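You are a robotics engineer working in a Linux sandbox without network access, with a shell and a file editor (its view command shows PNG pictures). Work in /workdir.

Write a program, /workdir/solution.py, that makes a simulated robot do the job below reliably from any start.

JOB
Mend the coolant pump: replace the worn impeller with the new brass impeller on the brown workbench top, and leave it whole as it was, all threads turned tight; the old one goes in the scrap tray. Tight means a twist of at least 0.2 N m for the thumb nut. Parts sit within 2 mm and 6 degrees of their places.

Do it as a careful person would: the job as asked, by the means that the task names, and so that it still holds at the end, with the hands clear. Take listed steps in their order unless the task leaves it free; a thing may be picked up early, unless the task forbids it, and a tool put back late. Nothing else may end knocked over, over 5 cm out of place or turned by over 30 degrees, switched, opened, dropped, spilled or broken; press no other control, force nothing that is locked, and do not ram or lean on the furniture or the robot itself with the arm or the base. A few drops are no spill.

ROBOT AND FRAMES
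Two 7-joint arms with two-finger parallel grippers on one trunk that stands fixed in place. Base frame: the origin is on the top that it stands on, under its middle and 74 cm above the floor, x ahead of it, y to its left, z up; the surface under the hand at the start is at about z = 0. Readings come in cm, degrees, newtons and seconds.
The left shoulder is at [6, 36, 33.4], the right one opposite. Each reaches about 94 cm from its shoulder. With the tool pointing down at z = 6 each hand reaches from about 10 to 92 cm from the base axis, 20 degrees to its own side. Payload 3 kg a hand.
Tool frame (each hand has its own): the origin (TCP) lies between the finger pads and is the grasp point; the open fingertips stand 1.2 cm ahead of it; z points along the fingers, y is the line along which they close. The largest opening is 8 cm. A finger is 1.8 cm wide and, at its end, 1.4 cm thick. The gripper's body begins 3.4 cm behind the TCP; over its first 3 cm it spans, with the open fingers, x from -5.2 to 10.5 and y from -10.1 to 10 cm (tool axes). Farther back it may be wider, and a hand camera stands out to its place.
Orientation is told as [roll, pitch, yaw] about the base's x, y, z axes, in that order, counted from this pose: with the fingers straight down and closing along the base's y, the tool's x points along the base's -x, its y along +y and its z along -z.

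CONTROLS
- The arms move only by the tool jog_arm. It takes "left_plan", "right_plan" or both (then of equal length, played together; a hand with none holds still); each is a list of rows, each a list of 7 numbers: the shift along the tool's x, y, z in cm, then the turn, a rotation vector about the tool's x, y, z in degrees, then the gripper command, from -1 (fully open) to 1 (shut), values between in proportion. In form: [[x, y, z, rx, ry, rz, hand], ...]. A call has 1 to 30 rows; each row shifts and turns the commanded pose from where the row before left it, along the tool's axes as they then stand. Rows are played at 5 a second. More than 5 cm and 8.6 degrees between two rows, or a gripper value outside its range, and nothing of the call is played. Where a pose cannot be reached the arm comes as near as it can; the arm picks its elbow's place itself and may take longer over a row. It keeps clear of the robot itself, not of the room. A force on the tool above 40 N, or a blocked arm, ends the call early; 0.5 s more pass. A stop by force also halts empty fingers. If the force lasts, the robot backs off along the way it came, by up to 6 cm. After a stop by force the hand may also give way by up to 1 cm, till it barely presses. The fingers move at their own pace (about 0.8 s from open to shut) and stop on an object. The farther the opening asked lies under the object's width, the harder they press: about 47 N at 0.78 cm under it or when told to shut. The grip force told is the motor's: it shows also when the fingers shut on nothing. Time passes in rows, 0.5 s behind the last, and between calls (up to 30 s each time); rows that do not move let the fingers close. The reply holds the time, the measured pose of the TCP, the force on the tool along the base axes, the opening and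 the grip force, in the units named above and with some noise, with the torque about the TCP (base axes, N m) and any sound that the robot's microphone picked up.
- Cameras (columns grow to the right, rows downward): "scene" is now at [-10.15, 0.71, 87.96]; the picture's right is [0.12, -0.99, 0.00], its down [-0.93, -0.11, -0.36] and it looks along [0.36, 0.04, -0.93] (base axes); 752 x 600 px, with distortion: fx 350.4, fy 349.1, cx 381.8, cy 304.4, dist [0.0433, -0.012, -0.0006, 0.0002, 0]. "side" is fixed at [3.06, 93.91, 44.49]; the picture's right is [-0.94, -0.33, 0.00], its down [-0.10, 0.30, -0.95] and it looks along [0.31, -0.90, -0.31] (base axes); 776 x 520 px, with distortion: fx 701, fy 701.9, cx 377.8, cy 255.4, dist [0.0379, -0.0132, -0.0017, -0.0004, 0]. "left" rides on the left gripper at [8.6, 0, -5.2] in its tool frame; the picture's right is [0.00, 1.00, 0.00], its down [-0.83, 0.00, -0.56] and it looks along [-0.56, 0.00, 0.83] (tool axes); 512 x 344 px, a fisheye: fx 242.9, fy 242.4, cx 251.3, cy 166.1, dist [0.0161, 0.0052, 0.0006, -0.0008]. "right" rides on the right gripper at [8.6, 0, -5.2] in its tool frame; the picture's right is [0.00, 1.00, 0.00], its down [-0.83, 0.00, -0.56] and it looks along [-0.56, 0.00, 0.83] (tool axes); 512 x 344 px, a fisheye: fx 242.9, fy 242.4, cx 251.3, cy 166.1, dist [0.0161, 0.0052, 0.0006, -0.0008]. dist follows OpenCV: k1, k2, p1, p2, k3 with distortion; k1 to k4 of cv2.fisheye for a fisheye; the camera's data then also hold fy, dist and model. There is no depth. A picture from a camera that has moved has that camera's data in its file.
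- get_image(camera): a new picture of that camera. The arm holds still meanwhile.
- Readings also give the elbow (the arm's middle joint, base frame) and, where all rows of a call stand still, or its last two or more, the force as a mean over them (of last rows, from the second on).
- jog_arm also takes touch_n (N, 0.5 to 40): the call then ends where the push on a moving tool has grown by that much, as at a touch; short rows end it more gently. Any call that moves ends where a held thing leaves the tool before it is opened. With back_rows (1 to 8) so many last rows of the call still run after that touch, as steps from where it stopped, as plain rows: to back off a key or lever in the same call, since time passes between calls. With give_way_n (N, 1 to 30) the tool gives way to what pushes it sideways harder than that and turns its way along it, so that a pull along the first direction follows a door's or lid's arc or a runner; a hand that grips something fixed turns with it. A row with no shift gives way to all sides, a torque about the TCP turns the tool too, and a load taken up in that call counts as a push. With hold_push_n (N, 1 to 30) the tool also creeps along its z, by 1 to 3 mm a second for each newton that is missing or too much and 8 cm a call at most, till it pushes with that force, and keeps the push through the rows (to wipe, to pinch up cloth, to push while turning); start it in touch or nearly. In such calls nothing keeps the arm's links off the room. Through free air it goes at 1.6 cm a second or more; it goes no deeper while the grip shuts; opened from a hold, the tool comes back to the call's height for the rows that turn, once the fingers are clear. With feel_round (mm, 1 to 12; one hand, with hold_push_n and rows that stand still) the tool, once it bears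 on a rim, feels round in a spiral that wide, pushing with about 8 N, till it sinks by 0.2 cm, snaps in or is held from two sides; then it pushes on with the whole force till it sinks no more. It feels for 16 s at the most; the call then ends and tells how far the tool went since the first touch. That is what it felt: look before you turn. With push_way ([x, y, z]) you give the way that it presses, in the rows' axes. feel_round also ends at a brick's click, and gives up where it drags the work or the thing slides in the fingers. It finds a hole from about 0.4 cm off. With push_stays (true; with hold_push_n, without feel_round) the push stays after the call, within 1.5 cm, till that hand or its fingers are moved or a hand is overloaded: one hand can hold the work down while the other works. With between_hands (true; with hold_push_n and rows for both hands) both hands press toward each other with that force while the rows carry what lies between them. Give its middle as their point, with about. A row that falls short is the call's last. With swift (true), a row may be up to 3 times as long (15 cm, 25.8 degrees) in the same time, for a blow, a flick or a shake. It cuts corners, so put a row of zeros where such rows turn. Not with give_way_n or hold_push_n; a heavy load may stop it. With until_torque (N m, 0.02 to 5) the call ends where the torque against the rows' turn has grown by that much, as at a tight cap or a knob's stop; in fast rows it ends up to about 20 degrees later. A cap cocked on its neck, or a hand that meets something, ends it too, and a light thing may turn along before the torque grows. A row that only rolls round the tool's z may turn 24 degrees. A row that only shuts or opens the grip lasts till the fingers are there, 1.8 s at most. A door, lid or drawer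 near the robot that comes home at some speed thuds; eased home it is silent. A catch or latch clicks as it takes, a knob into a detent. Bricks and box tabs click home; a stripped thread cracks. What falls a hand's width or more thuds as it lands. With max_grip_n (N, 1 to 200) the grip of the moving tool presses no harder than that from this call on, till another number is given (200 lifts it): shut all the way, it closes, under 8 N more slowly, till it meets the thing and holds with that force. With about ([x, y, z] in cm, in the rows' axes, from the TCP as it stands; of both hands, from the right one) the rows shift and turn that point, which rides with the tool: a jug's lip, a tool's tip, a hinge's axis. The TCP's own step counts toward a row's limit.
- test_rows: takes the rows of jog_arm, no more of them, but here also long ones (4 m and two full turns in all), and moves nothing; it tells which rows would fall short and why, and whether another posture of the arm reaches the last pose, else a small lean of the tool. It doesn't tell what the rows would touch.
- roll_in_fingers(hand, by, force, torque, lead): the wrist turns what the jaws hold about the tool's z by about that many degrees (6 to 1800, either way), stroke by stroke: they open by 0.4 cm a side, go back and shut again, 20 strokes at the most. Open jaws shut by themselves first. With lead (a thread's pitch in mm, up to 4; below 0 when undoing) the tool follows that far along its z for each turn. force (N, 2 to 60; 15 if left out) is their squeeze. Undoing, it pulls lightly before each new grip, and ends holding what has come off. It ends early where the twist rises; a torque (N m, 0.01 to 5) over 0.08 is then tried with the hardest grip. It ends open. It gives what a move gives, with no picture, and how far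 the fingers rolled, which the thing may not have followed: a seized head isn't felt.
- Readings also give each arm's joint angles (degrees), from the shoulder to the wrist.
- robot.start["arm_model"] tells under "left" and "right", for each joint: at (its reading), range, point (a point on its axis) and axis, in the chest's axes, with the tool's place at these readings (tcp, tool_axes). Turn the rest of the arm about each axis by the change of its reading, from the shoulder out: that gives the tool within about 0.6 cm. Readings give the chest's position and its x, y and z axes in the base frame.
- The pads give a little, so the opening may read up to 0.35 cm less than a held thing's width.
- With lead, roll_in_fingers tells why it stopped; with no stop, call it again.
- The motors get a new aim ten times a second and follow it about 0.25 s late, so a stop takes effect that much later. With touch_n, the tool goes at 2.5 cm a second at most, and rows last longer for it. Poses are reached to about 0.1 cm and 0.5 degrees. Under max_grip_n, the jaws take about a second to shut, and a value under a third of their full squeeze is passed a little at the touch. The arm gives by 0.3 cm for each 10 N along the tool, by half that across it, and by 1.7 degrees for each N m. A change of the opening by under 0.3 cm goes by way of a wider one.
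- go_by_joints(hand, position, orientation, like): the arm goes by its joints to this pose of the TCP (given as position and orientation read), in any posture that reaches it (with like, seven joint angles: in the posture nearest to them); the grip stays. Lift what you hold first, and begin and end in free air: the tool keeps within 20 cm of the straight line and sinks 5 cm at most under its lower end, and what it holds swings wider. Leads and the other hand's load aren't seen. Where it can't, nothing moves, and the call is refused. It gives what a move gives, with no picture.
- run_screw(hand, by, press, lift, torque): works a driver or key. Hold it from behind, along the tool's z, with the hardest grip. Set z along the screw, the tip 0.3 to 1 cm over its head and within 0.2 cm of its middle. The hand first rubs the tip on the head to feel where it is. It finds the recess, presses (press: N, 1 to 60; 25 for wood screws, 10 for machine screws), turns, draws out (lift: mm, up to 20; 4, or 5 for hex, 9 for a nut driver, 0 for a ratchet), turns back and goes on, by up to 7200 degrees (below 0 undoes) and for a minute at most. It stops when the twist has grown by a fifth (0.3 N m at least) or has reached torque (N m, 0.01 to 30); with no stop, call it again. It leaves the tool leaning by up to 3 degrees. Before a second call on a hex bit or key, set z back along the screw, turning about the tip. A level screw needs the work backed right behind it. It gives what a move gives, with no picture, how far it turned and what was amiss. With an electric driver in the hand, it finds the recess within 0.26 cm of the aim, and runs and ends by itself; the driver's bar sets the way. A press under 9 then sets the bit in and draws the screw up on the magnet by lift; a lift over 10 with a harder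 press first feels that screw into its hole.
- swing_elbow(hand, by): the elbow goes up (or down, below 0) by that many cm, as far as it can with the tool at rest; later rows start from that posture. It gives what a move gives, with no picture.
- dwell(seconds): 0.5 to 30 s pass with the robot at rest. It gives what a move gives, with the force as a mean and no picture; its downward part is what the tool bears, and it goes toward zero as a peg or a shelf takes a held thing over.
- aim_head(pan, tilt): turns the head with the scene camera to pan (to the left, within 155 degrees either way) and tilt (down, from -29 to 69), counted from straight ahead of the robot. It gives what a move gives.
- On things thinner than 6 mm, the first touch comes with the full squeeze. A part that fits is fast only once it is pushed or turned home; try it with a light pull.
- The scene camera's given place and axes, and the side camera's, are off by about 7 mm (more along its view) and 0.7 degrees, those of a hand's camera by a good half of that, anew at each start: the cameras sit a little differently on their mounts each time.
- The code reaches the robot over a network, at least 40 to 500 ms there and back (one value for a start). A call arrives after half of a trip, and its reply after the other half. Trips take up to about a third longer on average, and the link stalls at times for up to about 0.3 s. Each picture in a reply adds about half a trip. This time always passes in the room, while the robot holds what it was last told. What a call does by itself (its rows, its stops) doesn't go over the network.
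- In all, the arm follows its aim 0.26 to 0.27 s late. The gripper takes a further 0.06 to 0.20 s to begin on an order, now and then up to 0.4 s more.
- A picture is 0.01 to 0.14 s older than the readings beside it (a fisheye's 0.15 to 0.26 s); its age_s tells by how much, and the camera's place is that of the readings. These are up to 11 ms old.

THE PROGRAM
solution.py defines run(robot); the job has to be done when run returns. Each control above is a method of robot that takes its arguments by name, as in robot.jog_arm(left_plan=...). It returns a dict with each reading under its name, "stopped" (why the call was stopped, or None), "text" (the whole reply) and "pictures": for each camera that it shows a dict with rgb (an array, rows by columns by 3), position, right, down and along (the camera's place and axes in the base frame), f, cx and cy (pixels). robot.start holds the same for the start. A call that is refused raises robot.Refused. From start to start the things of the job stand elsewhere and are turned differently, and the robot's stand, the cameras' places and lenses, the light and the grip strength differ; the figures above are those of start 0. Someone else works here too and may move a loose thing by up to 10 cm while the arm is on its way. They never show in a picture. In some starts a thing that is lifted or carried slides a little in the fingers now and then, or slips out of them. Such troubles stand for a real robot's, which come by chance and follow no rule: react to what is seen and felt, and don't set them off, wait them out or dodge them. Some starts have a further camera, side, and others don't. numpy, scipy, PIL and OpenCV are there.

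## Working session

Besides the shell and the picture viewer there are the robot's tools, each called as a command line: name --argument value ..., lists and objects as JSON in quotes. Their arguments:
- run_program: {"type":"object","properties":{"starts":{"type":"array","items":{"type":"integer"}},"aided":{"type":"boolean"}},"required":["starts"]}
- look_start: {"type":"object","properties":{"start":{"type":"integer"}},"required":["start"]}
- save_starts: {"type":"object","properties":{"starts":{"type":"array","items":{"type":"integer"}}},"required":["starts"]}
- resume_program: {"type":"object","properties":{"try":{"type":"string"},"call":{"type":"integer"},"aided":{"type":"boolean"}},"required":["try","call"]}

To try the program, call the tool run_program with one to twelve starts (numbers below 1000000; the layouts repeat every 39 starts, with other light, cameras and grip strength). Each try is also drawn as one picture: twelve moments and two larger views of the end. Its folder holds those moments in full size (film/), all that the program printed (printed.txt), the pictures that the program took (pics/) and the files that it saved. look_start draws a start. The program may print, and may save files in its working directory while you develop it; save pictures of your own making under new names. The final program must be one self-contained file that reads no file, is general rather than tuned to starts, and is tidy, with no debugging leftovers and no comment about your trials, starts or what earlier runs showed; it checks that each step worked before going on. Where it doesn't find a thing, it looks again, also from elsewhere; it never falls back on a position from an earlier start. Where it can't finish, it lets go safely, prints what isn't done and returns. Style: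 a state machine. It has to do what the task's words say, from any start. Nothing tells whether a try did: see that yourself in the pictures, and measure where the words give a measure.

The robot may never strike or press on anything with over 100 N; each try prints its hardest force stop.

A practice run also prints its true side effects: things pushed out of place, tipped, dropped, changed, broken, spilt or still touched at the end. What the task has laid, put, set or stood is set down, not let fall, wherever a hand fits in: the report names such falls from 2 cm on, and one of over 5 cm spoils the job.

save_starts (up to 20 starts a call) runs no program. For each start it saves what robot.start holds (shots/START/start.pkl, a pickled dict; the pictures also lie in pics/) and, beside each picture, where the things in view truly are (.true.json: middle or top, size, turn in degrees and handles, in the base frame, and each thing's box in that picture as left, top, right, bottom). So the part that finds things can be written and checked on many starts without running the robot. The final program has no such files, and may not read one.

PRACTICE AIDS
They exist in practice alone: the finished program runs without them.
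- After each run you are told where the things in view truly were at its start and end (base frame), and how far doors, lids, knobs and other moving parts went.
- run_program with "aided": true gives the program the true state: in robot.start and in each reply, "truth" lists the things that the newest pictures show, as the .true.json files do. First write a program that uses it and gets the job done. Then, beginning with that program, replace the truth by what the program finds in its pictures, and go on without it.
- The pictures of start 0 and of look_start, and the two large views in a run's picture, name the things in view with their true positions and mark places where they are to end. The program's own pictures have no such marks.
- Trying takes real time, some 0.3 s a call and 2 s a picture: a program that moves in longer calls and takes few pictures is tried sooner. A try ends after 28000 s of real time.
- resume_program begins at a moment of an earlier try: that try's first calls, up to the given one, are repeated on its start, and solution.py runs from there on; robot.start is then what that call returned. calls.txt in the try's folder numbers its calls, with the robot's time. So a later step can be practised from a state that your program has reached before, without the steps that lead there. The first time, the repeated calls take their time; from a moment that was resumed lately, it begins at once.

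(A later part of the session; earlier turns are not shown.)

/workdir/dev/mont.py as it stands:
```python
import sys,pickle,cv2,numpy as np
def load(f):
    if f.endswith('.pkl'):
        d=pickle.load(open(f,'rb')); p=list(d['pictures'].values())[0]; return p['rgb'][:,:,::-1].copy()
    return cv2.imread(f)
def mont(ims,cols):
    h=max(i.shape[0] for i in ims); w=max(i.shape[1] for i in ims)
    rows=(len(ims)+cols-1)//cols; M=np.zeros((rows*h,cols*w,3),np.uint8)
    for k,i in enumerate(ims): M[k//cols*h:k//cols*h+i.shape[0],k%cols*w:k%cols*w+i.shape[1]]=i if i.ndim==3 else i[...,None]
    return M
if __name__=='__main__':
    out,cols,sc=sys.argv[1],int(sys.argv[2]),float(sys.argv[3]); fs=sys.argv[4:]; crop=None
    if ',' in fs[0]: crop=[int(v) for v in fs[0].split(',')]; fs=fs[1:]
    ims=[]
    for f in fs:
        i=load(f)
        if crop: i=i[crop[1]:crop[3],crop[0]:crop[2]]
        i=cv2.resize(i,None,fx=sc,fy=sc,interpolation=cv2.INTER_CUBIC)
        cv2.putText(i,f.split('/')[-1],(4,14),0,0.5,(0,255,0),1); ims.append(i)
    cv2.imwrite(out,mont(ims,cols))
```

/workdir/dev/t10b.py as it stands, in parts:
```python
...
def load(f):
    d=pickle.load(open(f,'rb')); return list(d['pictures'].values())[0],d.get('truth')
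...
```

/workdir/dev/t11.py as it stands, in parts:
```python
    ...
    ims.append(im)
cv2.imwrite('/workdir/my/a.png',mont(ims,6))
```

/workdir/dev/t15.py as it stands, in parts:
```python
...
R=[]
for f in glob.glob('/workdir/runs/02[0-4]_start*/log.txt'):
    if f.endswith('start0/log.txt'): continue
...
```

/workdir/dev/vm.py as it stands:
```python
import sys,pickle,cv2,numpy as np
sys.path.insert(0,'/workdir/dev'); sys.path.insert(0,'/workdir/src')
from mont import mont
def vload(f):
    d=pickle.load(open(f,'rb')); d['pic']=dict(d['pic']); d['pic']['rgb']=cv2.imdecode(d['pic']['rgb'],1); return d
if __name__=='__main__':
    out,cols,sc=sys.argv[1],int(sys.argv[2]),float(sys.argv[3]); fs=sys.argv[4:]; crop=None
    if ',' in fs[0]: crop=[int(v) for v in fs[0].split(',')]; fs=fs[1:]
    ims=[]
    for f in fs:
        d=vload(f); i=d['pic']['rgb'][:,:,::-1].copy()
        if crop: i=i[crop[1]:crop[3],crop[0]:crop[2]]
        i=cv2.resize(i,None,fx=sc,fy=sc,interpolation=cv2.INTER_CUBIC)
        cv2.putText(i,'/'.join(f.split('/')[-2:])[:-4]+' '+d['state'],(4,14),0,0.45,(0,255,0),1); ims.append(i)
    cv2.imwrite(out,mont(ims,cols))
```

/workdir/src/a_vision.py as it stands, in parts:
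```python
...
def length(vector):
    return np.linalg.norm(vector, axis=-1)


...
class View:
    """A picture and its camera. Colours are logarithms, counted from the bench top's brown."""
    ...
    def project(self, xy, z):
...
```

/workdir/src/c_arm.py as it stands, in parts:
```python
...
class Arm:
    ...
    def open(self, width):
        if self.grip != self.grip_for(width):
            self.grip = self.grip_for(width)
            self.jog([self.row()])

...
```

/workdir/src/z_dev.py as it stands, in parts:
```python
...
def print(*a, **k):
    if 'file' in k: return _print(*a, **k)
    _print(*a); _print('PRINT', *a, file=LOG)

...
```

```bash
cd /workdir; ls runs/024_start36/v*.pkl | tail -8; grep -n 'SEEN' runs/024_start36/log.txt | sed -n '4,22p'; ls runs/020_start38/v*.pkl | tail -5; grep SEEN runs/022_start9/log.txt | tail -4
```

```text
runs/024_start36/v0369.pkl
runs/024_start36/v0373.pkl
runs/024_start36/v0378.pkl
runs/024_start36/v0382.pkl
runs/024_start36/v0387.pkl
runs/024_start36/v0391.pkl
runs/024_start36/v0396.pkl
runs/024_start36/v0400.pkl
152:SEEN 140 thumb nut 30.0 False err None yaw -5.0 true [17.9, -4.1, 0.8] 0
162:SEEN 150 thumb nut 30.0 True err [-0.18  0.41] yaw -5.0 true [45.7, -1.9, 1.4] 90
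182:SEEN 167 cover 13.5 True err [0.07 0.02] yaw -0.3 true [37.0, -14.9, 1.3] 0
202:SEEN 184 chamber 13.5 True err [0.07 0.09] yaw -3.9 true [38.0, -25.2, 1.3] 0
229:SEEN 207 impeller 13.5 True err [ 0.04 -0.08] yaw 0.2 true [31.0, 1.0, 0.9] 0
248:SEEN 223 chamber 13.5 True err [-0.09  0.1 ] yaw -4.1 true [24.0, -6.0, 1.3] 0
285:SEEN 255 impeller 13.5 True err [ 0.08 -0.03] yaw 3.0 true [32.2, -6.7, 0.9] 0
307:SEEN 274 chamber 13.5 True err [-0.06  0.05] yaw -4.1 true [24.0, -6.0, 1.3] 0
330:SEEN 294 impeller 13.5 True err [ 0.05 -0.15] yaw -0.6 true [31.0, 1.0, 0.9] 0
353:SEEN 314 chamber 13.5 True err [0.06 0.06] yaw -3.9 true [38.0, -25.2, 1.3] 0
375:SEEN 333 cover 13.5 True err [ 0.   -0.08] yaw -0.4 true [37.0, -14.9, 1.3] 0
396:SEEN 351 thumb nut 13.5 False err None yaw -5.0 true [45.7, -1.9, 1.4] 90
402:SEEN 355 thumb nut 30.0 True err [-0.14  0.18] yaw -5.0 true [45.7, -1.9, 1.4] 90
409:SEEN 360 thumb nut 13.5 False err None yaw -5.0 true [45.7, -1.9, 1.4] 90
415:SEEN 364 thumb nut 30.0 True err [-0.13  0.18] yaw -5.0 true [45.7, -1.9, 1.4] 90
422:SEEN 369 thumb nut 13.5 False err None yaw -5.0 true [45.7, -1.9, 1.4] 90
428:SEEN 373 thumb nut 30.0 True err [-0.12  0.23] yaw -5.0 true [45.7, -1.9, 1.4] 90
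435:SEEN 378 thumb nut 13.5 False err None yaw -5.0 true [45.7, -1.9, 1.4] 90
441:SEEN 382 thumb nut 30.0 True err [-0.1   0.24] yaw -5.0 true [45.7, -1.9, 1.4] 90
runs/020_start38/v0070.pkl
runs/020_start38/v0107.pkl
runs/020_start38/v0124.pkl
runs/020_start38/v0142.pkl
runs/020_start38/v0146.pkl
SEEN 81 impeller 13.5 False err None yaw 1.0 true [8.5, -7.2, 0.9] 180
SEEN 85 impeller 30.0 False err None yaw 1.0 true [8.5, -7.2, 0.9] 180
SEEN 89 impeller 30.0 False err None yaw 1.0 true [8.5, -7.2, 0.9] 180
SEEN 99 impeller 30.0 True err [-0.11  0.14] yaw -21.0 true [8.5, -7.2, 0.9] 180
```

```bash
cd /workdir/dev; cat > crop.py <<'E'
import sys; from vm import *
from a_vision import *
def crop(f,xyz,half=4.5,n=300):
    d=vload(f); v=View(d['pic'],d['mount']); c=v.project(np.array(xyz[:2]),xyz[2]); r=243*half/length(np.array(xyz)-v.origin)
    M=np.array([[2*r/n,0,c[0]-r],[0,2*r/n,c[1]-r]]); i=cv2.warpAffine(d['pic']['rgb'][:,:,::-1],M,(n,n),flags=cv2.INTER_CUBIC|cv2.WARP_INVERSE_MAP)
    cv2.putText(i,'/'.join(f.split('/')[-2:])[:-4],(4,14),0,0.45,(0,255,0),1); return i
if __name__=='__main__':
    R='/workdir/runs/'
    L=[('024_start36/v0351',(45.7,-1.9,1.4),3),('024_start36/v0355',(45.7,-1.9,1.4),3),('024_start36/v0136',(17.9,-4.1,.8),3),('024_start6/v0331',(27.5,-20.2,9.3),3),('024_start2/v0305',(32.5,-11.6,1.6),8),
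       ('022_start9/v0081',(8.5,-7.2,.9),4),('022_start9/v0085',(8.5,-7.2,.9),4),('024_start36/v0184',(38,-25.2,1.3),4.5),('024_start36/v0207',(31,1,.9),4),('024_start36/v0167',(37,-14.9,1.3),8)]
    cv2.imwrite('/workdir/my/a.png',mont([crop(R+f+'.pkl',p,h) for f,p,h in L],5))
E
python crop.py; sed -n '140,152p' ../runs/024_start36/log.txt | cut -c1-200; python - <<'E'
from vm import *
for n in (136,140,150):
    d=vload(f'/workdir/runs/024_start36/v{n:04d}.pkl'); print([(t['centre'],t['tilt']) for t in d['truth'] if t['name']=='thumb nut'])
E
```

```text
  132 t259.7 jog_11  [23.56, -8.02, 13.51] [0.3, -0.3, -90.9] F [0.3, -0.3, 0.0] Tz -0.01 gap 0.02 29.7 el [10, 24, 64] STOP stopped in row 9 (left hand): the held t 
PRINT park: stopped in row 9 (left hand): the held thing left the tool; the commanded pose is now the measured one
== SEARCH thumb nut call 132 t 259.7 cpu 2
  133 test 2 None
  134 t261.9 jog_8  [23.49, -8.09, 30.03] [-0.1, 0.1, -98.2] F [-0.2, -0.7, 0.3] Tz 0.0 gap 0.02 29.5 el [7, 34, 66]  
  135 t262.7 jog_1  [23.46, -8.1, 30.0] [-0.1, 0.1, -98.2] F [-0.06, 0.21, -0.01] Tz -0.05 gap 0.02 29.5 el [7, 34, 66]  
  136 image left
SEEN 136 thumb nut 30.0 False err None yaw -5.0 true [17.9, -4.1, 0.8] 0
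  137 test 3 None
  138 t265.7 jog_11  [23.55, -8.05, 29.94] [0.0, 0.0, -38.3] F [0.0, 1.1, 0.2] Tz -0.02 gap 0.02 29.4 el [7, 34, 66]  
  139 t266.5 jog_1  [23.56, -8.05, 29.94] [0.0, 0.0, -38.4] F [-0.11, 0.13, -0.05] Tz 0.0 gap 0.02 29.7 el [7, 34, 66]  
  140 image left
SEEN 140 thumb nut 30.0 False err None yaw -5.0 true [17.9, -4.1, 0.8] 0
[([17.9, -4.1, 0.8], 0), ([45.7, -1.9, 1.4], 90)]
[([17.9, -4.1, 0.8], 0), ([45.7, -1.9, 1.4], 90)]
[([17.9, -4.1, 0.8], 0), ([45.7, -1.9, 1.4], 90)]
```

View /workdir/my/a.png

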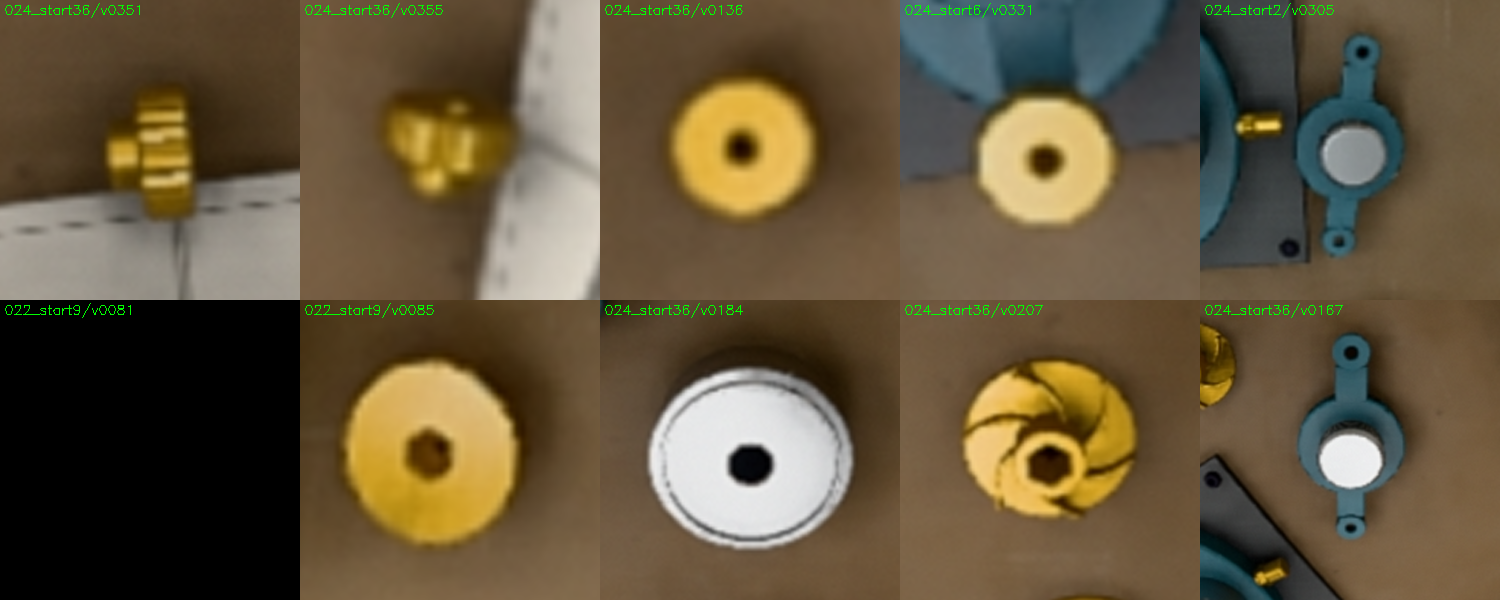

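```bash
cd /workdir/dev; cat > ik.py <<'E'
import pickle,numpy as np
from scipy.spatial.transform import Rotation as Ro
from scipy.optimize import least_squares
np.set_printoptions(precision=1,suppress=True,linewidth=170)
S=pickle.load(open('/workdir/shots/0/start.pkl','rb')); M=S['arm_model']
def axes(rpy): return Ro.from_euler('xyz',rpy,degrees=True).as_matrix()@np.diag([-1.,1,-1])
def fk(side,q,pts=False):
    m=M[side]; J=m['joints']; R=np.eye(3); t=np.zeros(3); P=[]
    for j,a in zip(J,q):
        p=np.array(j['point']); P.append(R@p+t+[0,0,33.4]); r=Ro.from_rotvec(np.array(j['axis'])/np.linalg.norm(j['axis'])*(a-j['at']),degrees=True).as_matrix()
        t=t+R@(p-r@p); R=R@r
    out=R@m['tcp']+t+[0,0,33.4],R@np.array(m['tool_axes']).T
    return (*out,np.array(P)) if pts else out
def ik(side,p,A,q0):
    rg=np.array([j['range'] for j in M[side]['joints']],float)
    def f(q):
        a,b=fk(side,q); return np.r_[a-p,30*Ro.from_matrix(b.T@A).as_rotvec(),0.002*(q-q0)]
    r=least_squares(f,np.clip(q0,rg[:,0]+11,rg[:,1]-11),bounds=(rg[:,0]+10,rg[:,1]-10)); return r.x,np.linalg.norm(r.fun[:6])
if __name__=='__main__':
    print({k:(v if k!='joints' else [j['range'] for j in v]) for k,v in M['left'].items()})
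    for P in ((30,0,42),(36,0,42)):
      for side,s in (('left',1),('right',-1)):
        for spin in (45,135,-45,-135):
            z=np.array([0,-s,0.]); x=np.array([np.cos(np.radians(spin)),0,np.sin(np.radians(spin))]); A=np.c_[x,np.cross(z,x),z]
            q,e=ik(side,np.array(P,float),A,np.array([20,-10,10,125,0,70,0.]))
            print(P,side,spin,q,round(e,2),'rpy',Ro.from_matrix(A@np.diag([-1.,1,-1])).as_euler('xyz',degrees=True),'elbow',fk(side,q,True)[2][3],'wrist',fk(side,q,True)[2][5])
E
python ik.py
```

```text
{'at': [-19.18, -17.48, 2.48, 145.3, 0.95, 52.17, -17.39], 'range': [[-164.0, 164.0], [-99.0, 99.0], [-164.0, 164.0], [6.0, 174.0], [-164.0, 164.0], [-33.0, 179.0], [-209.0, 119.0]], 'point': [[6.0, 36.0, 0.0], [6.0, 36.0, 0.0], [-2.97, 32.88, 30.14], [4.58, 35.13, 32.62], [38.39, 45.58, 15.58], [38.39, 45.58, 15.58], [46.79, 48.21, 4.88]], 'axis': [[0.0, 0.0, -1.0], [-0.3286, 0.9445, 0.0], [0.2837, 0.0987, -0.9538], [-0.2893, 0.9572, 0.013], [-0.7537, -0.2361, 0.6133], [-0.299, 0.9543, -0.0001], [0.0, 0.0001, 1.0]], 'slides': [False, False, False, False, False, False, False], 'tcp': [46.79, 48.21, -5.12], 'tool_axes': [[-1.0, -0.0001, 0.0], [-0.0001, 1.0, -0.0001], [0.0, -0.0001, -1.0]]}Traceback (most recent call last):
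  File "/workdir/dev/ik.py", line 25, in <module>
    q,e=ik(side,np.array(P,float),A,np.array([20,-10,10,125,0,70,0.]))
        ~~^^^^^^^^^^^^^^^^^^^^^^^^^^^^^^^^^^^^^^^^^^^^^^^^^^^^^^^^^^^^
  File "/workdir/dev/ik.py", line 15, in ik
    rg=np.array([j['range'] for j in M[side]['joints']],float)
                                     ~~~~~~~^^^^^^^^^^
KeyError: 'joints'
```

```bash
cd /workdir; ls; wc -l src/*.py dev/*.py; cat src/a_vision.py
```

```text
dev
my
pics
runs
shots
solution.py
src
start0
  350 src/a_vision.py
   82 src/b_bench.py
  230 src/c_arm.py
  558 src/d_job.py
  127 src/z_dev.py
   10 dev/build.py
   11 dev/crop.py
    5 dev/ed.py
   26 dev/ik.py
   31 dev/kin.py
   21 dev/layouts.py
   94 dev/lib.py
   20 dev/mont.py
   21 dev/t1.py
   29 dev/t10.py
    9 dev/t10b.py
   17 dev/t11.py
   29 dev/t12.py
   20 dev/t13.py
   19 dev/t14.py
   17 dev/t15.py
   15 dev/t2.py
   27 dev/t3.py
   29 dev/t4.py
   19 dev/t5.py
   18 dev/t6.py
   23 dev/t7.py
   32 dev/t8.py
   11 dev/t9.py
   15 dev/vm.py
 1915 total
"""Mend the coolant pump: take it apart, change the worn impeller for the new one, and put it together again.

Lengths are in cm and angles in degrees. A yaw is the direction in which the hand's side without the camera points.
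"""
import re
from collections import Counter
from contextlib import suppress
from dataclasses import dataclass, replace
from enum import Enum, auto

import cv2
import numpy as np
from scipy.optimize import least_squares
from scipy.spatial.transform import Rotation

STUD = 5.2                  # from the shaft to either stud
STUD_TOP = 9.1
SHAFT_TOP = 6.1
NUT_SEAT = 7.9              # foot of a tight nut
THREAD_TOP = 8.5            # foot of a nut that rests on the start of its thread
PITCH = 0.1
PLATE = (8.5, 7.5)          # half sizes of the pump's plate, along and across the line of the studs
PLATE_TOP = 0.55
TRAY = (6.5, 5.0)           # half sizes of the scrap tray
TRAY_FLOOR = 0.4
TRAY_RIM = 3.0
CARRY = 13.5                # height of the TCP at which a held part passes over the pump
LOOKOUT = 30.0              # height of the TCP for a wide look
HIGH = 42.0                 # height of the TCP at which the whole arm passes over everything
REACH = (31.0, 77.0)        # from an arm's base, with the fingers pointing down
NUT_PLAY = 3.6              # opening at which the fingers turn freely round a nut
FIRM = 60                   # N, more than the gripper has
TIGHTEN = 0.32              # N m to which a nut is turned
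PROOF = 0.27                # N m that it then has to stand without turning on


@dataclass(frozen=True)
class Kind:
    """What a kind of part looks like and how it is held. Heights count from its foot."""
    name: str
    radius: float
    height: float
    rings: tuple            # (radius, height) of the round edges seen from above
    face: tuple             # colour, inner radius, outer radius and height of its coloured face
    grip: float             # height of the TCP while it is held
    width: float            # between the pads
    period: float           # turn after which it is gripped alike

    @property
    def opening(self):
        return self.width + 1.4


NUT = Kind('thumb nut', 1.35, 1.6, ((1.32, 1.6),), ('brass', 0.5, 1.3, 1.5), 1.75, 2.62, 30)
COVER = Kind('cover', 2.9, 2.6, ((1.7, 2.3), (2.85, 1.3)), ('teal', 2.0, 2.8, 1.3), 1.7, 5.65, 180)
CHAMBER = Kind('chamber', 2.9, 2.5, ((0.62, 2.5), (2.87, 2.5)), ('steel', 0.9, 2.4, 2.5), 1.75, 5.73, 30)
IMPELLER = Kind('impeller', 2.35, 1.7, ((0.55, 1.7), (2.35, 0.15)), ('brass', 0.0, 2.2, 0.5), 2.2, 1.86, 60)
WORN = replace(IMPELLER, name='worn impeller', face=('dark', 0.0, 2.2, 0.5), period=30)
STACK = ((IMPELLER, 2.25), (CHAMBER, 2.2), (IMPELLER, 4.45), (CHAMBER, 4.4), (COVER, 6.6))    # kinds and their feet


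class Trouble(Exception):
    """A step did not work."""


class Lost(Trouble):
    """The held part has left the fingers."""


# Geometry

def heading(degrees):
    """The level unit vector (or vectors) at an angle."""
    angle = np.radians(degrees)
    return np.stack([np.cos(angle), np.sin(angle)], -1)


def bearing(vector):
    return np.degrees(np.arctan2(vector[..., 1], vector[..., 0]))


def length(vector):
    return np.linalg.norm(vector, axis=-1)


def wrap(angle, period=360.0):
    return (angle + period / 2) % period - period / 2


def at_height(xy, z):
    xy = np.asarray(xy, float)
    return np.concatenate([xy, np.broadcast_to(z, xy.shape[:-1])[..., None]], -1)


def in_box(xy, yaw, half_sizes, extra=0.0):
    return (abs(xy @ heading(yaw)) < half_sizes[0] + extra) & (abs(xy @ heading(yaw + 90)) < half_sizes[1] + extra)


class Grid:
    """Square cells on a level plane; rows run along x, columns along y."""

    def __init__(self, centre, half, cell):
        steps = np.arange(-round(half / cell), round(half / cell) + 1) * cell
        self.cell = cell
        self.xy = np.asarray(centre, float) + np.stack(np.meshgrid(steps, steps, indexing='ij'), -1)

    def read(self, layer, xy):
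        index = np.rint((np.asarray(xy) - self.xy[0, 0]) / self.cell).astype(int).clip(0, len(self.xy) - 1)
        return layer[index[..., 0], index[..., 1]]

    def best(self, score):
        index = np.unravel_index(np.argmax(score), score.shape)
        return self.xy[index], float(score[index])

    def within(self, xy, reach):
        return length(self.xy - xy) <= reach

    def offsets(self, reach):
        return Grid((0, 0), reach, self.cell).xy

    @staticmethod
    def match(layer, kernel):
        return cv2.filter2D(layer.astype(np.float32), -1, kernel.astype(np.float32), borderType=cv2.BORDER_CONSTANT)

    def share(self, mask, inner, outer):
        """For each cell, how much of the ring round it is in the mask."""
        distance = length(self.offsets(outer))
        ring = (distance >= inner) & (distance <= outer)
        return self.match(mask, ring / ring.sum())


# Seeing

def tint(blue, light):
    """How much bluer a colour is than the bench in a shadow that deep."""
    return blue - 0.7 * np.clip(light, -0.6, 0.1)


COLOURS = {
    'bench': lambda red, blue, light: (abs(red) < 0.13) & (abs(tint(blue, light)) < 0.2) & (abs(light + 0.25) < 0.7),
    'brass': lambda red, blue, light: (abs(red) < 0.35) & ((tint(blue, light) < -0.3) | (blue < 0.1) & (light > 0.45)),
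    'teal': lambda red, blue, light: (red < -0.42) & (blue > 0.15),
    'red': lambda red, blue, light: (red > 0.28) & (blue > -0.15),
    'steel': lambda red, blue, light: (red > -0.5) & (red < -0.08) & (blue > 0.17),
    'dark': lambda red, blue, light: light < -0.35,
}


class View:
    """A picture and its camera. Colours are logarithms, counted from the bench top's brown."""

    def __init__(self, picture, mount=(0,) * 6):
        self.picture = picture
        self.remount(mount)
        log = np.log(cv2.GaussianBlur(picture['rgb'].astype(np.float32), (0, 0), 0.6) + 6)
        self.colour = np.stack([log[..., 0] - log[..., 1], log[..., 2] - log[..., 1], log[..., 1]], -1)
        seen = self.colour if picture['model'] == 'fisheye' else self.sample(Grid((25, 0), 30, 0.5).xy, 0)
        brown = seen[(seen[..., 0] > 0.1) & (seen[..., 0] < 0.5) & (seen[..., 1] < -0.18) & (seen[..., 1] > -0.75)]
        self.colour -= np.median(brown, 0) if len(brown) > 500 else np.float32([0.23, -0.36, 4.5])

    def remount(self, mount):
        """Correct the camera's given place by a shift and a rotation vector in its own axes."""
        axes = np.array([self.picture[name] for name in ('right', 'down', 'along')], float).T
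        self.origin = np.array(self.picture['position']) + axes @ mount[:3]
        self.axes = axes @ Rotation.from_rotvec(mount[3:]).as_matrix()

    def project(self, xy, z):
        x, y, depth = np.moveaxis((at_height(xy, z) - self.origin) @ self.axes, -1, 0)
        k = self.picture['dist']
        if self.picture['model'] == 'fisheye':
            across = np.hypot(x, y) + 1e-9
            angle = np.arctan2(across, depth)
            scale = angle * np.polyval([*k[::-1], 1], angle ** 2) / across
            u, v = x * scale, y * scale
        else:
            x, y = (np.clip(side / np.maximum(depth, 1e-3), -1.6, 1.6) for side in (x, y))
            square = x * x + y * y
            scale = np.polyval([k[4], k[1], k[0], 1], square)
            u = x * scale + 2 * k[2] * x * y + k[3] * (square + 2 * x * x)
            v = y * scale + 2 * k[3] * x * y + k[2] * (square + 2 * y * y)
        return np.stack([self.picture['f'] * u + self.picture['cx'], self.picture['fy'] * v + self.picture['cy']], -1)

    def sample(self, xy, z):
        """The colours seen at a table of points; black outside the picture."""
        pixels = self.project(xy, z).astype(np.float32)
        return cv2.remap(self.colour, pixels, None, cv2.INTER_LINEAR, borderValue=(-0.2, 0.0, -2.7))

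    def shows(self, name, xy, z):
        return COLOURS[name](*np.moveaxis(self.sample(xy, z), -1, 0))

    def share(self, grid, name, inner, outer, z):
        return grid.share(self.shows(name, grid.xy, z), inner, outer)

    def circles(self, grid, radius, z):
        """For each cell, how well an edge runs round it at this radius and height (up to 1)."""
        patch = cv2.GaussianBlur(self.sample(grid.xy, z), (0, 0), 0.8)
        dx, dy = np.gradient(patch, grid.cell, axis=(0, 1))
        xx, xy, yy = (dx * dx).sum(-1), (dx * dy).sum(-1), (dy * dy).sum(-1)
        weight = 1 / (xx + yy + 0.4)
        offsets = grid.offsets(radius + 3 * grid.cell)
        ring = np.exp(-0.5 * ((length(offsets) - radius) / grid.cell) ** 2)
        waves = heading(2 * bearing(offsets)) * ring[..., None] / ring.sum()
        return grid.match((xx - yy) * weight, waves[..., 0]) + grid.match(2 * xy * weight, waves[..., 1])

    def edges(self, xy, z, ways, reach):
        """From each point, how far along its way the strongest edge lies, and how clear that is (up to 1)."""
        steps = np.linspace(-reach, reach, 33)
        lines = self.sample(xy[:, None] + steps[:, None] * ways[:, None], np.reshape(z, (-1, 1)))
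        edge = cv2.GaussianBlur(length(np.gradient(lines, steps, axis=1)), (7, 1), 0)
        offset = steps[np.argmax(edge, 1)]
        inside = (abs(self.project(xy, z) / self.colour.shape[1::-1] - 0.5) < 0.49).all(-1)
        return offset, np.minimum(edge.max(1) / 2.0, 1) * (abs(offset) < reach) * inside

    def fit_circle(self, xy, radius, z):
        """The middle of a level circle near xy."""
        ways = heading(np.arange(0, 360, 5))
        model = np.c_[ways, np.ones(len(ways))]
        for reach in (0.2, 0.14, 0.12):
            offset, clear = self.edges(xy + radius * ways, z, ways, reach)
            weight = clear
            for scale in (0.12, 0.08, 0.05, 0.04, 0.04):
                shift = np.linalg.solve((model.T * weight) @ model + np.diag([1, 1, 3]), (model.T * weight) @ offset)
                weight = clear / (1 + ((offset - model @ shift) / scale) ** 2) ** 2
            xy = xy + shift[:2]
        return xy


def enough(share, needed):
    return np.minimum(share / needed, 1)


def likeness(view, grid, kind, foot):
    """For each cell, how much it looks like the middle of such a part (up to 1)."""
    colour, inner, outer, z = kind.face
    edges = np.min([view.circles(grid, radius, foot + height) for radius, height in kind.rings], 0)
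    return edges * enough(view.share(grid, colour, inner, outer, foot + z), 0.4)


def locate(view, kind, near, reach, foot=0.0, taken=()):
    """The middle of an upright part within reach of near, but not at a taken place; None if there is none."""
    grid = Grid(near, reach + kind.radius + 0.5, 0.08)
    score = likeness(view, grid, kind, foot) * grid.within(near, reach)
    for place in taken:
        score[grid.within(place, 2.0)] = 0
    xy, match = grid.best(score)
    if match < (0.5 if kind is NUT else 0.35):
        return None
    return np.mean([view.fit_circle(xy, radius, foot + z) for radius, z in kind.rings], 0)


def bore_yaw(view, xy, foot):
    """The direction of a flat of an impeller's six-sided bore."""
    angles = np.arange(0, 360, 3)
    rings = xy + np.linspace(0.42, 0.72, 7)[:, None, None] * heading(angles)
    light = np.exp(view.sample(rings, foot + IMPELLER.height)[..., 2]).mean(0)
    return bearing(light @ heading(6 * angles)) / 6


def lug_line(view, xy, foot):
    """The middle between the cover's two lugs, and the direction of the line through them."""
    angles = np.arange(0, 180, 1.0)
    spokes = xy + np.r_[np.linspace(-6, -4.4, 9), np.linspace(4.4, 6, 9)][:, None, None] * heading(angles)
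    yaw = bearing(view.shows('teal', spokes, foot + 1.3).mean(0) ** 2 @ heading(2 * angles)) / 2
    first, second = (view.fit_circle(xy + side * STUD * heading(yaw), 0.9, foot + 1.3) for side in (-1, 1))
    return (first + second) / 2, bearing(second - first)


def nut_pair(view, near):
    """The middle between the pump's two nuts and the direction of the line through them, or None."""
    grid = Grid(near, 13, 0.1)
    nuts = likeness(view, grid, NUT, NUT_SEAT)
    middles = Grid(near, 6, 0.1)
    pairs = [(*middles.best(np.minimum(*(grid.read(nuts, middles.xy + side * STUD * heading(yaw)) for side in (-1, 1)))),
              yaw) for yaw in range(180)]
    xy, match, yaw = max(pairs, key=lambda pair: pair[1])
    return (xy, yaw) if match > 0.3 else None


def pump_outline(xy, yaw, eye):
    """Points on the edges of the pump's plate and nuts as seen from eye: places, heights and outward ways."""
    sides = np.repeat(heading(np.arange(0, 360, 90)), 14, 0)
    along = np.tile(np.linspace(-0.9, 0.9, 14), 4)[:, None] * sides[:, ::-1]
    ring = heading(np.arange(0, 360, 15))
    nuts = [[side * STUD, 0] + NUT.rings[0][0] * ring for side in (-1, 1)]
    turn = heading(np.array([yaw, yaw + 90]))
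    points, ways = xy + np.vstack([(sides + along) * PLATE, *nuts]) @ turn, np.vstack([sides, ring, ring]) @ turn
    heights = np.where(((eye[:2] - points) * ways).sum(-1) > 0, 0.0, PLATE_TOP)
    heights[len(sides):] = NUT_SEAT + NUT.height
    return points, heights, ways


def adjust(views, xy, yaw):
    """Fit the pump's place and the hand camera's mount to views of it; also the share of its edges that agree."""
    def outlines(guess):
        for view in views:
            view.remount(guess[3:])
            yield view, *pump_outline(guess[:2], guess[2], np.array(view.picture['position']))

    def misfits(guess):
        pixels = [((view.project(points, z) - seen) * across).sum(-1) * clear
                  for (view, points, z, _), (seen, across, clear) in zip(outlines(guess), found)]
        return np.r_[np.concatenate(pixels) / (2 * reach), guess[3:6] / 0.3, guess[6:] / 0.005]

    guess = np.r_[xy, yaw, np.zeros(6)]
    for reach in (1.2, 0.8, 0.5, 0.3, 0.2):
        found = []
        for view, points, z, ways in outlines(guess):
            offset, clear = view.edges(points, z, ways, reach)
            points = points + offset[:, None] * ways
            seen = view.project(points, z)
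            along = view.project(points + 0.01 * ways[:, ::-1] * [1, -1], z) - seen
            found.append((seen, heading(bearing(along) + 90), clear))
        guess = least_squares(misfits, guess, loss='cauchy', x_scale=[0.1, 0.1, 1] + [0.1] * 3 + [0.005] * 3).x
    clear = np.concatenate([clear for *_, clear in found]) > 0.3
    return guess[:2], guess[2], guess[3:], np.mean(clear & (abs(misfits(guess)[:-6]) < 2.5))


def spot_pump(view, grid):
    """Teal on a dark plate, with brass on top and bare bench round it."""
    plate = grid.share(view.shows('steel', grid.xy, 0.6) | view.shows('teal', grid.xy, 0.6), 4, 7)
    xy, match = grid.best(plate * enough(view.share(grid, 'teal', 0, 4, 4), 0.5)
                          * enough(view.share(grid, 'bench', 12, 14, 0), 0.6)
                          * enough(view.share(grid, 'brass', 4, 6.5, 9), 0.03))
    return xy if match > 0.5 else None


def spot_tray(view, grid):
    """The middle of the scrap tray and the direction of its length, or None. It may be partly hidden."""
    red = view.shows('red', grid.xy, 0.0) & view.shows('red', grid.xy, TRAY_RIM)
    bare = view.shows('bench', grid.xy, 0.0) | view.shows('bench', grid.xy, TRAY_RIM)
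    offsets, fits = grid.offsets(length(TRAY) + 2), []
    for yaw in range(0, 180, 5):
        inside = in_box(offsets, yaw, TRAY)
        around = in_box(offsets, yaw, TRAY, 1.5) & ~inside
        score = grid.match(1.0 * red - 2.0 * bare, inside) - grid.match(2.0 * red - 0.1 * bare, around)
        fits.append((*grid.best(score / inside.sum()), yaw))
    xy, match, yaw = max(fits, key=lambda fit: fit[1])
    return (xy, yaw) if match > 0.2 else None


def spot_parts(view, grid, kind, allowed):
    """The likeliest places of a loose part: small patches on the bench, first those of its colour."""
    score = (1 - view.share(grid, 'bench', 0, kind.radius, 0.7)) * allowed
    score *= enough(view.share(grid, 'bench', kind.radius + 1, kind.radius + 2.5, 0), 0.7) ** 2
    score *= 0.4 + 0.6 * enough(view.share(grid, kind.face[0], 0, kind.radius, 0.7), 0.5)
    places = []
    while len(places) < 3 and score.max() > 0.2:
        places.append(grid.best(score)[0])
        score[grid.within(places[-1], 5)] = 0
    return places
```

```bash
cd /workdir; cat src/b_bench.py src/c_arm.py
```

```text
from a_vision import *
#---


# Room on the bench

HAND = ((0, -6.8, 3.4), (0, -3.4, 3.4), (0, 3.4, 3.4), (0, 6.8, 3.4), (3.3, 0, 2), (-4, 0, 4), (-7.5, 0, 3.6))
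TOWER = ((0, 0, 2.9), (-STUD, 0, 1.4), (-3.5, 0, 1.4), (3.5, 0, 1.4), (STUD, 0, 1.4))


def body(kind):
    """Discs (ahead, aside, radius) that cover a part."""
    return [(0, 0, kind.radius)] + [(ahead, 0, 1) for ahead in (-STUD, -3.7, 3.7, STUD) if kind is COVER]


def fingers(kind):
    return [(0, side * (kind.opening / 2 + 0.7), 1.2) for side in (-1, 1)]


def placed(discs, xy, yaw):
    """The middles and radii of discs that go with a hand (or many) at xy."""
    ahead, aside, radii = np.array(discs, float).T
    xy, yaw = np.asarray(xy)[..., None, :], np.asarray(yaw)[..., None]
    return xy + ahead[:, None] * heading(yaw) + aside[:, None] * heading(yaw + 90), radii


class Bench:
    """A map of the bench top. What is not known to be bare or low counts as tall."""

    def __init__(self, view, pump, pump_yaw, loose, other_base):
        self.grid = grid = Grid((30, 0), 60, 0.5)
        plate = in_box(grid.xy - pump, pump_yaw, PLATE)
        small = np.any([grid.within(xy, 7 if kind is COVER else kind.radius + 1.8) for kind, xy in loose], 0)
        beside = in_box(grid.xy - pump, pump_yaw, (PLATE[0] + 1.5, PLATE[1]), 2.5)
        red = view.share(grid, 'red', 0, 2, 0) > 0.1
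        self.blocked = (view.share(grid, 'bench', 0, 1, 0) < 0.55) & ~small | plate
        self.unknown = self.blocked & ~beside & ~red
        self.fixed = self.paint(TOWER, pump, pump_yaw) | grid.within(other_base, 11)
        self.tall = self.unknown | self.fixed

    def paint(self, discs, xy, yaw):
        middles, radii = placed(discs, xy, yaw)
        return (length(self.grid.xy[:, :, None] - middles) <= radii).any(-1)

    def gap(self, mask, discs, xy, yaw):
        """The least distance from the discs to the mask."""
        distances = cv2.distanceTransform((~mask).astype(np.uint8), cv2.DIST_L2, 5) * self.grid.cell
        middles, radii = placed(discs, xy, yaw)
        return (self.grid.read(distances, middles) - radii).min(-1)

    def arrange(self, wishes, xy, yaws, lying):
        """Give each wish (kind, table of allowed places and yaws) a spot, as roomy as can be; None if there is none.

        Lying are the (kind, xy, yaw) of the parts that are on the bench already.
        """
        xy = xy[:, None]
        hand_room = np.minimum(self.gap(self.tall, HAND, xy, yaws), self.gap(self.unknown, [(0, 0, 4)], xy, yaws))
        inward = -length(xy - xy.mean(0))
        for margin in (2.0, 1.5, 1.1, 0.8, 0.5, 0.2):
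            for liking in (inward, -xy[..., 0], xy[..., 0], xy[..., 1], -xy[..., 1]):
                spots = self.pack(wishes, xy, yaws, list(lying), margin, np.where(hand_room >= margin, liking, -np.inf))
                if spots:
                    return spots
        return None

    def pack(self, wishes, xy, yaws, lying, margin, liking):
        spots = []
        solid, swept = self.blocked.copy(), self.blocked.copy()
        for kind, allowed in wishes:
            while lying:
                other, *spot = lying.pop()
                solid |= self.paint(body(other), *spot)
                swept |= self.paint(body(other) + fingers(other), *spot)
            places, turns = np.nonzero(allowed & (liking > -np.inf))
            options = xy[places, 0], yaws[turns]
            roomy = np.minimum(self.gap(swept, body(kind), *options), self.gap(solid, fingers(kind), *options)) >= margin
            if not roomy.any():
                return None
            best = np.argmax(np.where(roomy, liking[places, turns] - 0.01 * abs(yaws[turns] - yaws.mean()), -np.inf))
            spots.append((options[0][best], options[1][best]))
            lying.append((kind, *spots[-1]))
        return spots
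from b_bench import *
#---


# Moving

def tool_axes(pose):
    """The tool's axes for a pose (x, y, z, yaw, lean, roll)."""
    return Rotation.from_euler('xyz', pose[:2:-1], degrees=True).as_matrix() @ np.diag([-1.0, 1.0, -1.0])


def upright(xy, z, yaw, lean=0.0):
    return np.r_[xy, z, yaw, lean, 0.0]


class Arm:
    """One arm. Its moves swing about its base, and are counted from the pose that it reads."""

    def __init__(self, robot, side):
        self.robot, self.side = robot, side
        self.sign = 1 if side == 'right' else -1
        self.base = np.array([6.0, -36.0 * self.sign])
        self.reply = robot.start
        self.mount = np.zeros(6)
        self.squint = np.zeros(2)       # how far ahead and aside of its true place the camera sees a part under the hand
        self.hub = self.pose[:2]        # a place where the hand has room to turn
        self.grip = -1.0
        self.home = upright(self.pose[:2], HIGH, self.pose[3])

    def reading(self, name):
        return self.reply[f'{self.side}_{name}']

    @property
    def pose(self):
        position = np.array(self.reading('position'))
        roll, lean, yaw = self.reading('orientation')
        wound = self.azimuth(position[:2]) - self.sign * self.reading('joint angles')[6]
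        return np.r_[position, wound + wrap(yaw - wound), lean, roll]

    @property
    def level_axes(self):
        return heading(self.pose[3] + np.array([0, 90]))

    def azimuth(self, xy):
        return bearing(xy - self.base)

    def spans(self, xy):
        return (length(xy - self.base) > REACH[0]) & (length(xy - self.base) < REACH[1])

    def winds_to(self, xy, yaw):
        """Whether the wrist has that yaw at that place."""
        return abs(self.sign * (self.azimuth(xy) - yaw) + 45) <= 150

    def easy_yaw(self, xy):
        return self.azimuth(xy) + 30 * self.sign

    def look(self):
        self.jog([self.row()])      # the picture is older than the readings, so the hand comes to rest first
        return View(self.robot.get_image(camera=self.side)['pictures'][self.side], self.mount)

    def row(self, rise=0.0, turn=0.0):
        return [0.0, 0.0, -float(rise), 0.0, 0.0, -float(turn), self.grip]

    def rows(self, start, goals, pace):
        """Rows from start through the goals, with at most pace cm to a row; fast legs are eased."""
        poses = [start]
        for goal in goals:
            begin, end = (np.r_[length(pose[:2] - self.base), self.azimuth(pose[:2]), pose[2:]] for pose in (poses[-1], goal))
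            change = end - begin
            way = length([change[0], np.radians(change[1]) * max(begin[0], end[0]), change[2]])
            if goal is not goals[-1] and way < 0.4 and length(change[3:]) < 1:
                continue
            count = max(1, int(np.ceil(max(way / pace, length(change[3:]) / max(2 * pace, 6)))))
            steps = np.ones(count)
            if 1 < pace < 5 and count > 1:
                steps = np.r_[0.5, steps, 0.5, 0.2]
            for radius, azimuth, *rest in begin + np.outer(np.cumsum(steps) / steps.sum(), change):
                poses.append(np.r_[self.base + radius * heading(azimuth), rest])
        rows = []
        for before, after in zip(poses, poses[1:]):
            back = tool_axes(before).T
            turn = Rotation.from_matrix(back @ tool_axes(after)).as_rotvec(degrees=True)
            rows.append(np.r_[back @ (after[:3] - before[:3]), turn, self.grip].tolist())
        return rows

    def jog(self, rows, **options):
        """Play rows. True if the touch or the torque that was asked for ended them."""
        for first in range(0, len(rows), 30):
            self.reply = self.robot.jog_arm(**{f'{self.side}_plan': rows[first:first + 30]}, **options)
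            reason = self.reply['stopped']
            if reason and 'left the tool' in reason:
                raise Lost(reason)
            if reason and not {'touch_n', 'until_torque'} & set(options):
                raise Trouble(reason)
            if reason:
                return True
        return False

    def move(self, *goals):
        """Go through the goals; where that falls short, come back out."""
        start = self.pose
        self.jog(self.rows(start, goals, 4))
        miss = self.pose - goals[-1]
        if length(miss[:3]) > 1.0 or length(miss[3:]) > 4:
            self.jog(self.rows(self.pose, [goals[0] if len(goals) > 1 else start], 4))
            raise Trouble(f'the {self.side} hand does not get to {goals[-1][:4].round()}')

    def first_short(self, rows):
        """The number of rows that can be played before one falls short."""
        short = self.robot.test_rows(**{f'{self.side}_plan': rows}).get(f'{self.side} hand would fall short')
        return int(re.search(r'\d+', short).group()) - 1 if short else len(rows)

    def route(self, goal):
        """The way over the things on the bench to above a goal that is in reach, or None. It may turn at the hub."""
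        up, over = (np.r_[pose[:2], max(pose[2], CARRY), pose[3:]] for pose in (self.pose, goal))
        for detour in ([], [upright(self.hub, max(up[2], over[2]), pose[3]) for pose in (up, over)]):
            way = [up, *detour, over]
            rows = self.rows(self.pose, way + [goal], 20)[:30]
            if self.first_short(rows) == len(rows):
                return way
        return None

    def reach_first(self, goals):
        """Go to above the first of some goals that is in reach, and return it; None if there is none."""
        for goal in goals:
            way = self.route(goal)
            if way:
                self.move(*way)
                return goal
        return None

    def travel(self, *goals):
        goal = self.reach_first(goals)
        if goal is None:
            raise Trouble(f'the {self.side} hand does not reach {goals[0][:4].round()}')
        return goal

    def obstacle(self, xy):
        """The way from a place to the robot's post or the other arm, whichever is nearer."""
        return min((-xy, self.base * [1, -1] - xy), key=length)

    def safe_yaw(self, xy):
        """A yaw that keeps the hand's camera away from the rest of the robot."""
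        easy, obstacle = self.easy_yaw(xy), self.obstacle(xy)
        return easy if length(obstacle) > 24 else easy + np.clip(wrap(bearing(obstacle) - easy), -120, 120)

    def look_from(self, xy, z, yaw):
        """A view from over a place, or from as near to it as the hand gets."""
        xy = self.base + np.clip(length(xy - self.base), *REACH) * heading(self.azimuth(xy))
        away = -heading(bearing(self.obstacle(xy)))
        self.travel(*(upright(xy + back * away, z, yaw) for back in range(0, 16, 3)))
        return self.look()

    def yaw_range(self, z):
        """The yaws through which the hand can turn at a height under its present place."""
        *xy, height, yaw, _, _ = self.pose
        ends = []
        for step in (-12, 12):
            turns = [self.row(turn=step) for k in range(1, 30) if self.winds_to(np.array(xy), yaw + k * step)]
            free = self.first_short([self.row(rise=z - height)] + turns) - 1
            ends.append(yaw + step * (free if free == len(turns) else free - 0.5))
        if ends[1] - ends[0] < 40:
            raise Trouble('the hand has no room to turn')
        return ends

    def settle(self, goal):
        """Correct the pose by small steps until it reads right."""
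        for _ in range(3):
            miss = goal - self.pose
            if length(miss[:2]) < 0.08 and abs(miss[2]) < 0.15 and length(miss[3:]) < 0.7:
                break
            self.jog(self.rows(self.pose, [self.pose + 0.7 * miss], 1))

    def lower(self, goal, pace):
        """Go down to a goal; True if something is touched on the way."""
        return self.jog(self.rows(self.pose, [goal], pace), touch_n=4)

    def approach(self, goal, clearance):
        """From above a goal, come to rest exactly that far over it."""
        over = goal + [0, 0, clearance, 0, 0, 0]
        if self.pose[2] > over[2] + 0.3 and self.lower(over, 0.5):
            raise Trouble('something is in the way')
        self.settle(over)

    def rise(self, by):
        self.jog(self.rows(self.pose, [self.pose + [0, 0, by, 0, 0, 0]], 0.6))

    def press(self, count, turn=0.0):
        """Push down lightly for some rows, giving way to the sides, and turn if the part lets it."""
        limit = {'until_torque': 0.08} if turn else {}
        self.jog([self.row(turn=turn / count)] * count, hold_push_n=7, give_way_n=1.5, **limit)

    def turns(self, degrees, step=23.0, rise=0.0):
        """Rows that turn the hand about its axis."""
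        count = max(1, int(np.ceil(abs(degrees) / step)))
        return [self.row(rise / count, degrees / count)] * count

    @staticmethod
    def grip_for(width):
        return float(np.clip(1 - width / 4, -1, 1))

    def open(self, width):
        if self.grip != self.grip_for(width):
            self.grip = self.grip_for(width)
            self.jog([self.row()])

    def close(self, width, force=FIRM, before=()):
        """After some rows, shut the fingers on something that wide."""
        self.grip = 1.0
        self.jog([*before, self.row()], max_grip_n=force)
        gap = self.reading('finger_gap')
        if abs(gap - width) > 0.3:
            self.open(max(gap, width) + 1.4)
            raise Trouble(f'the fingers shut to {gap} cm instead of {width} cm')

    def withdraw(self):
        """Go up over the hub, unless the hand is high already."""
        if self.pose[2] < HIGH - 1:
            self.travel(upright(self.hub, HIGH, self.easy_yaw(self.hub)))

    def swing_to(self, xy):
        """Go to a far place, high over everything."""
        self.withdraw()
        self.move(upright(xy, HIGH, self.easy_yaw(xy)))

    def stow(self):
        """Swing round to the back, where the arm hides least and leaves the other one most room."""
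        back = -155 * self.sign
        self.withdraw()
        self.jog(self.rows(self.pose, [upright(self.base + 50 * heading(back), 50, back)], 4))
```

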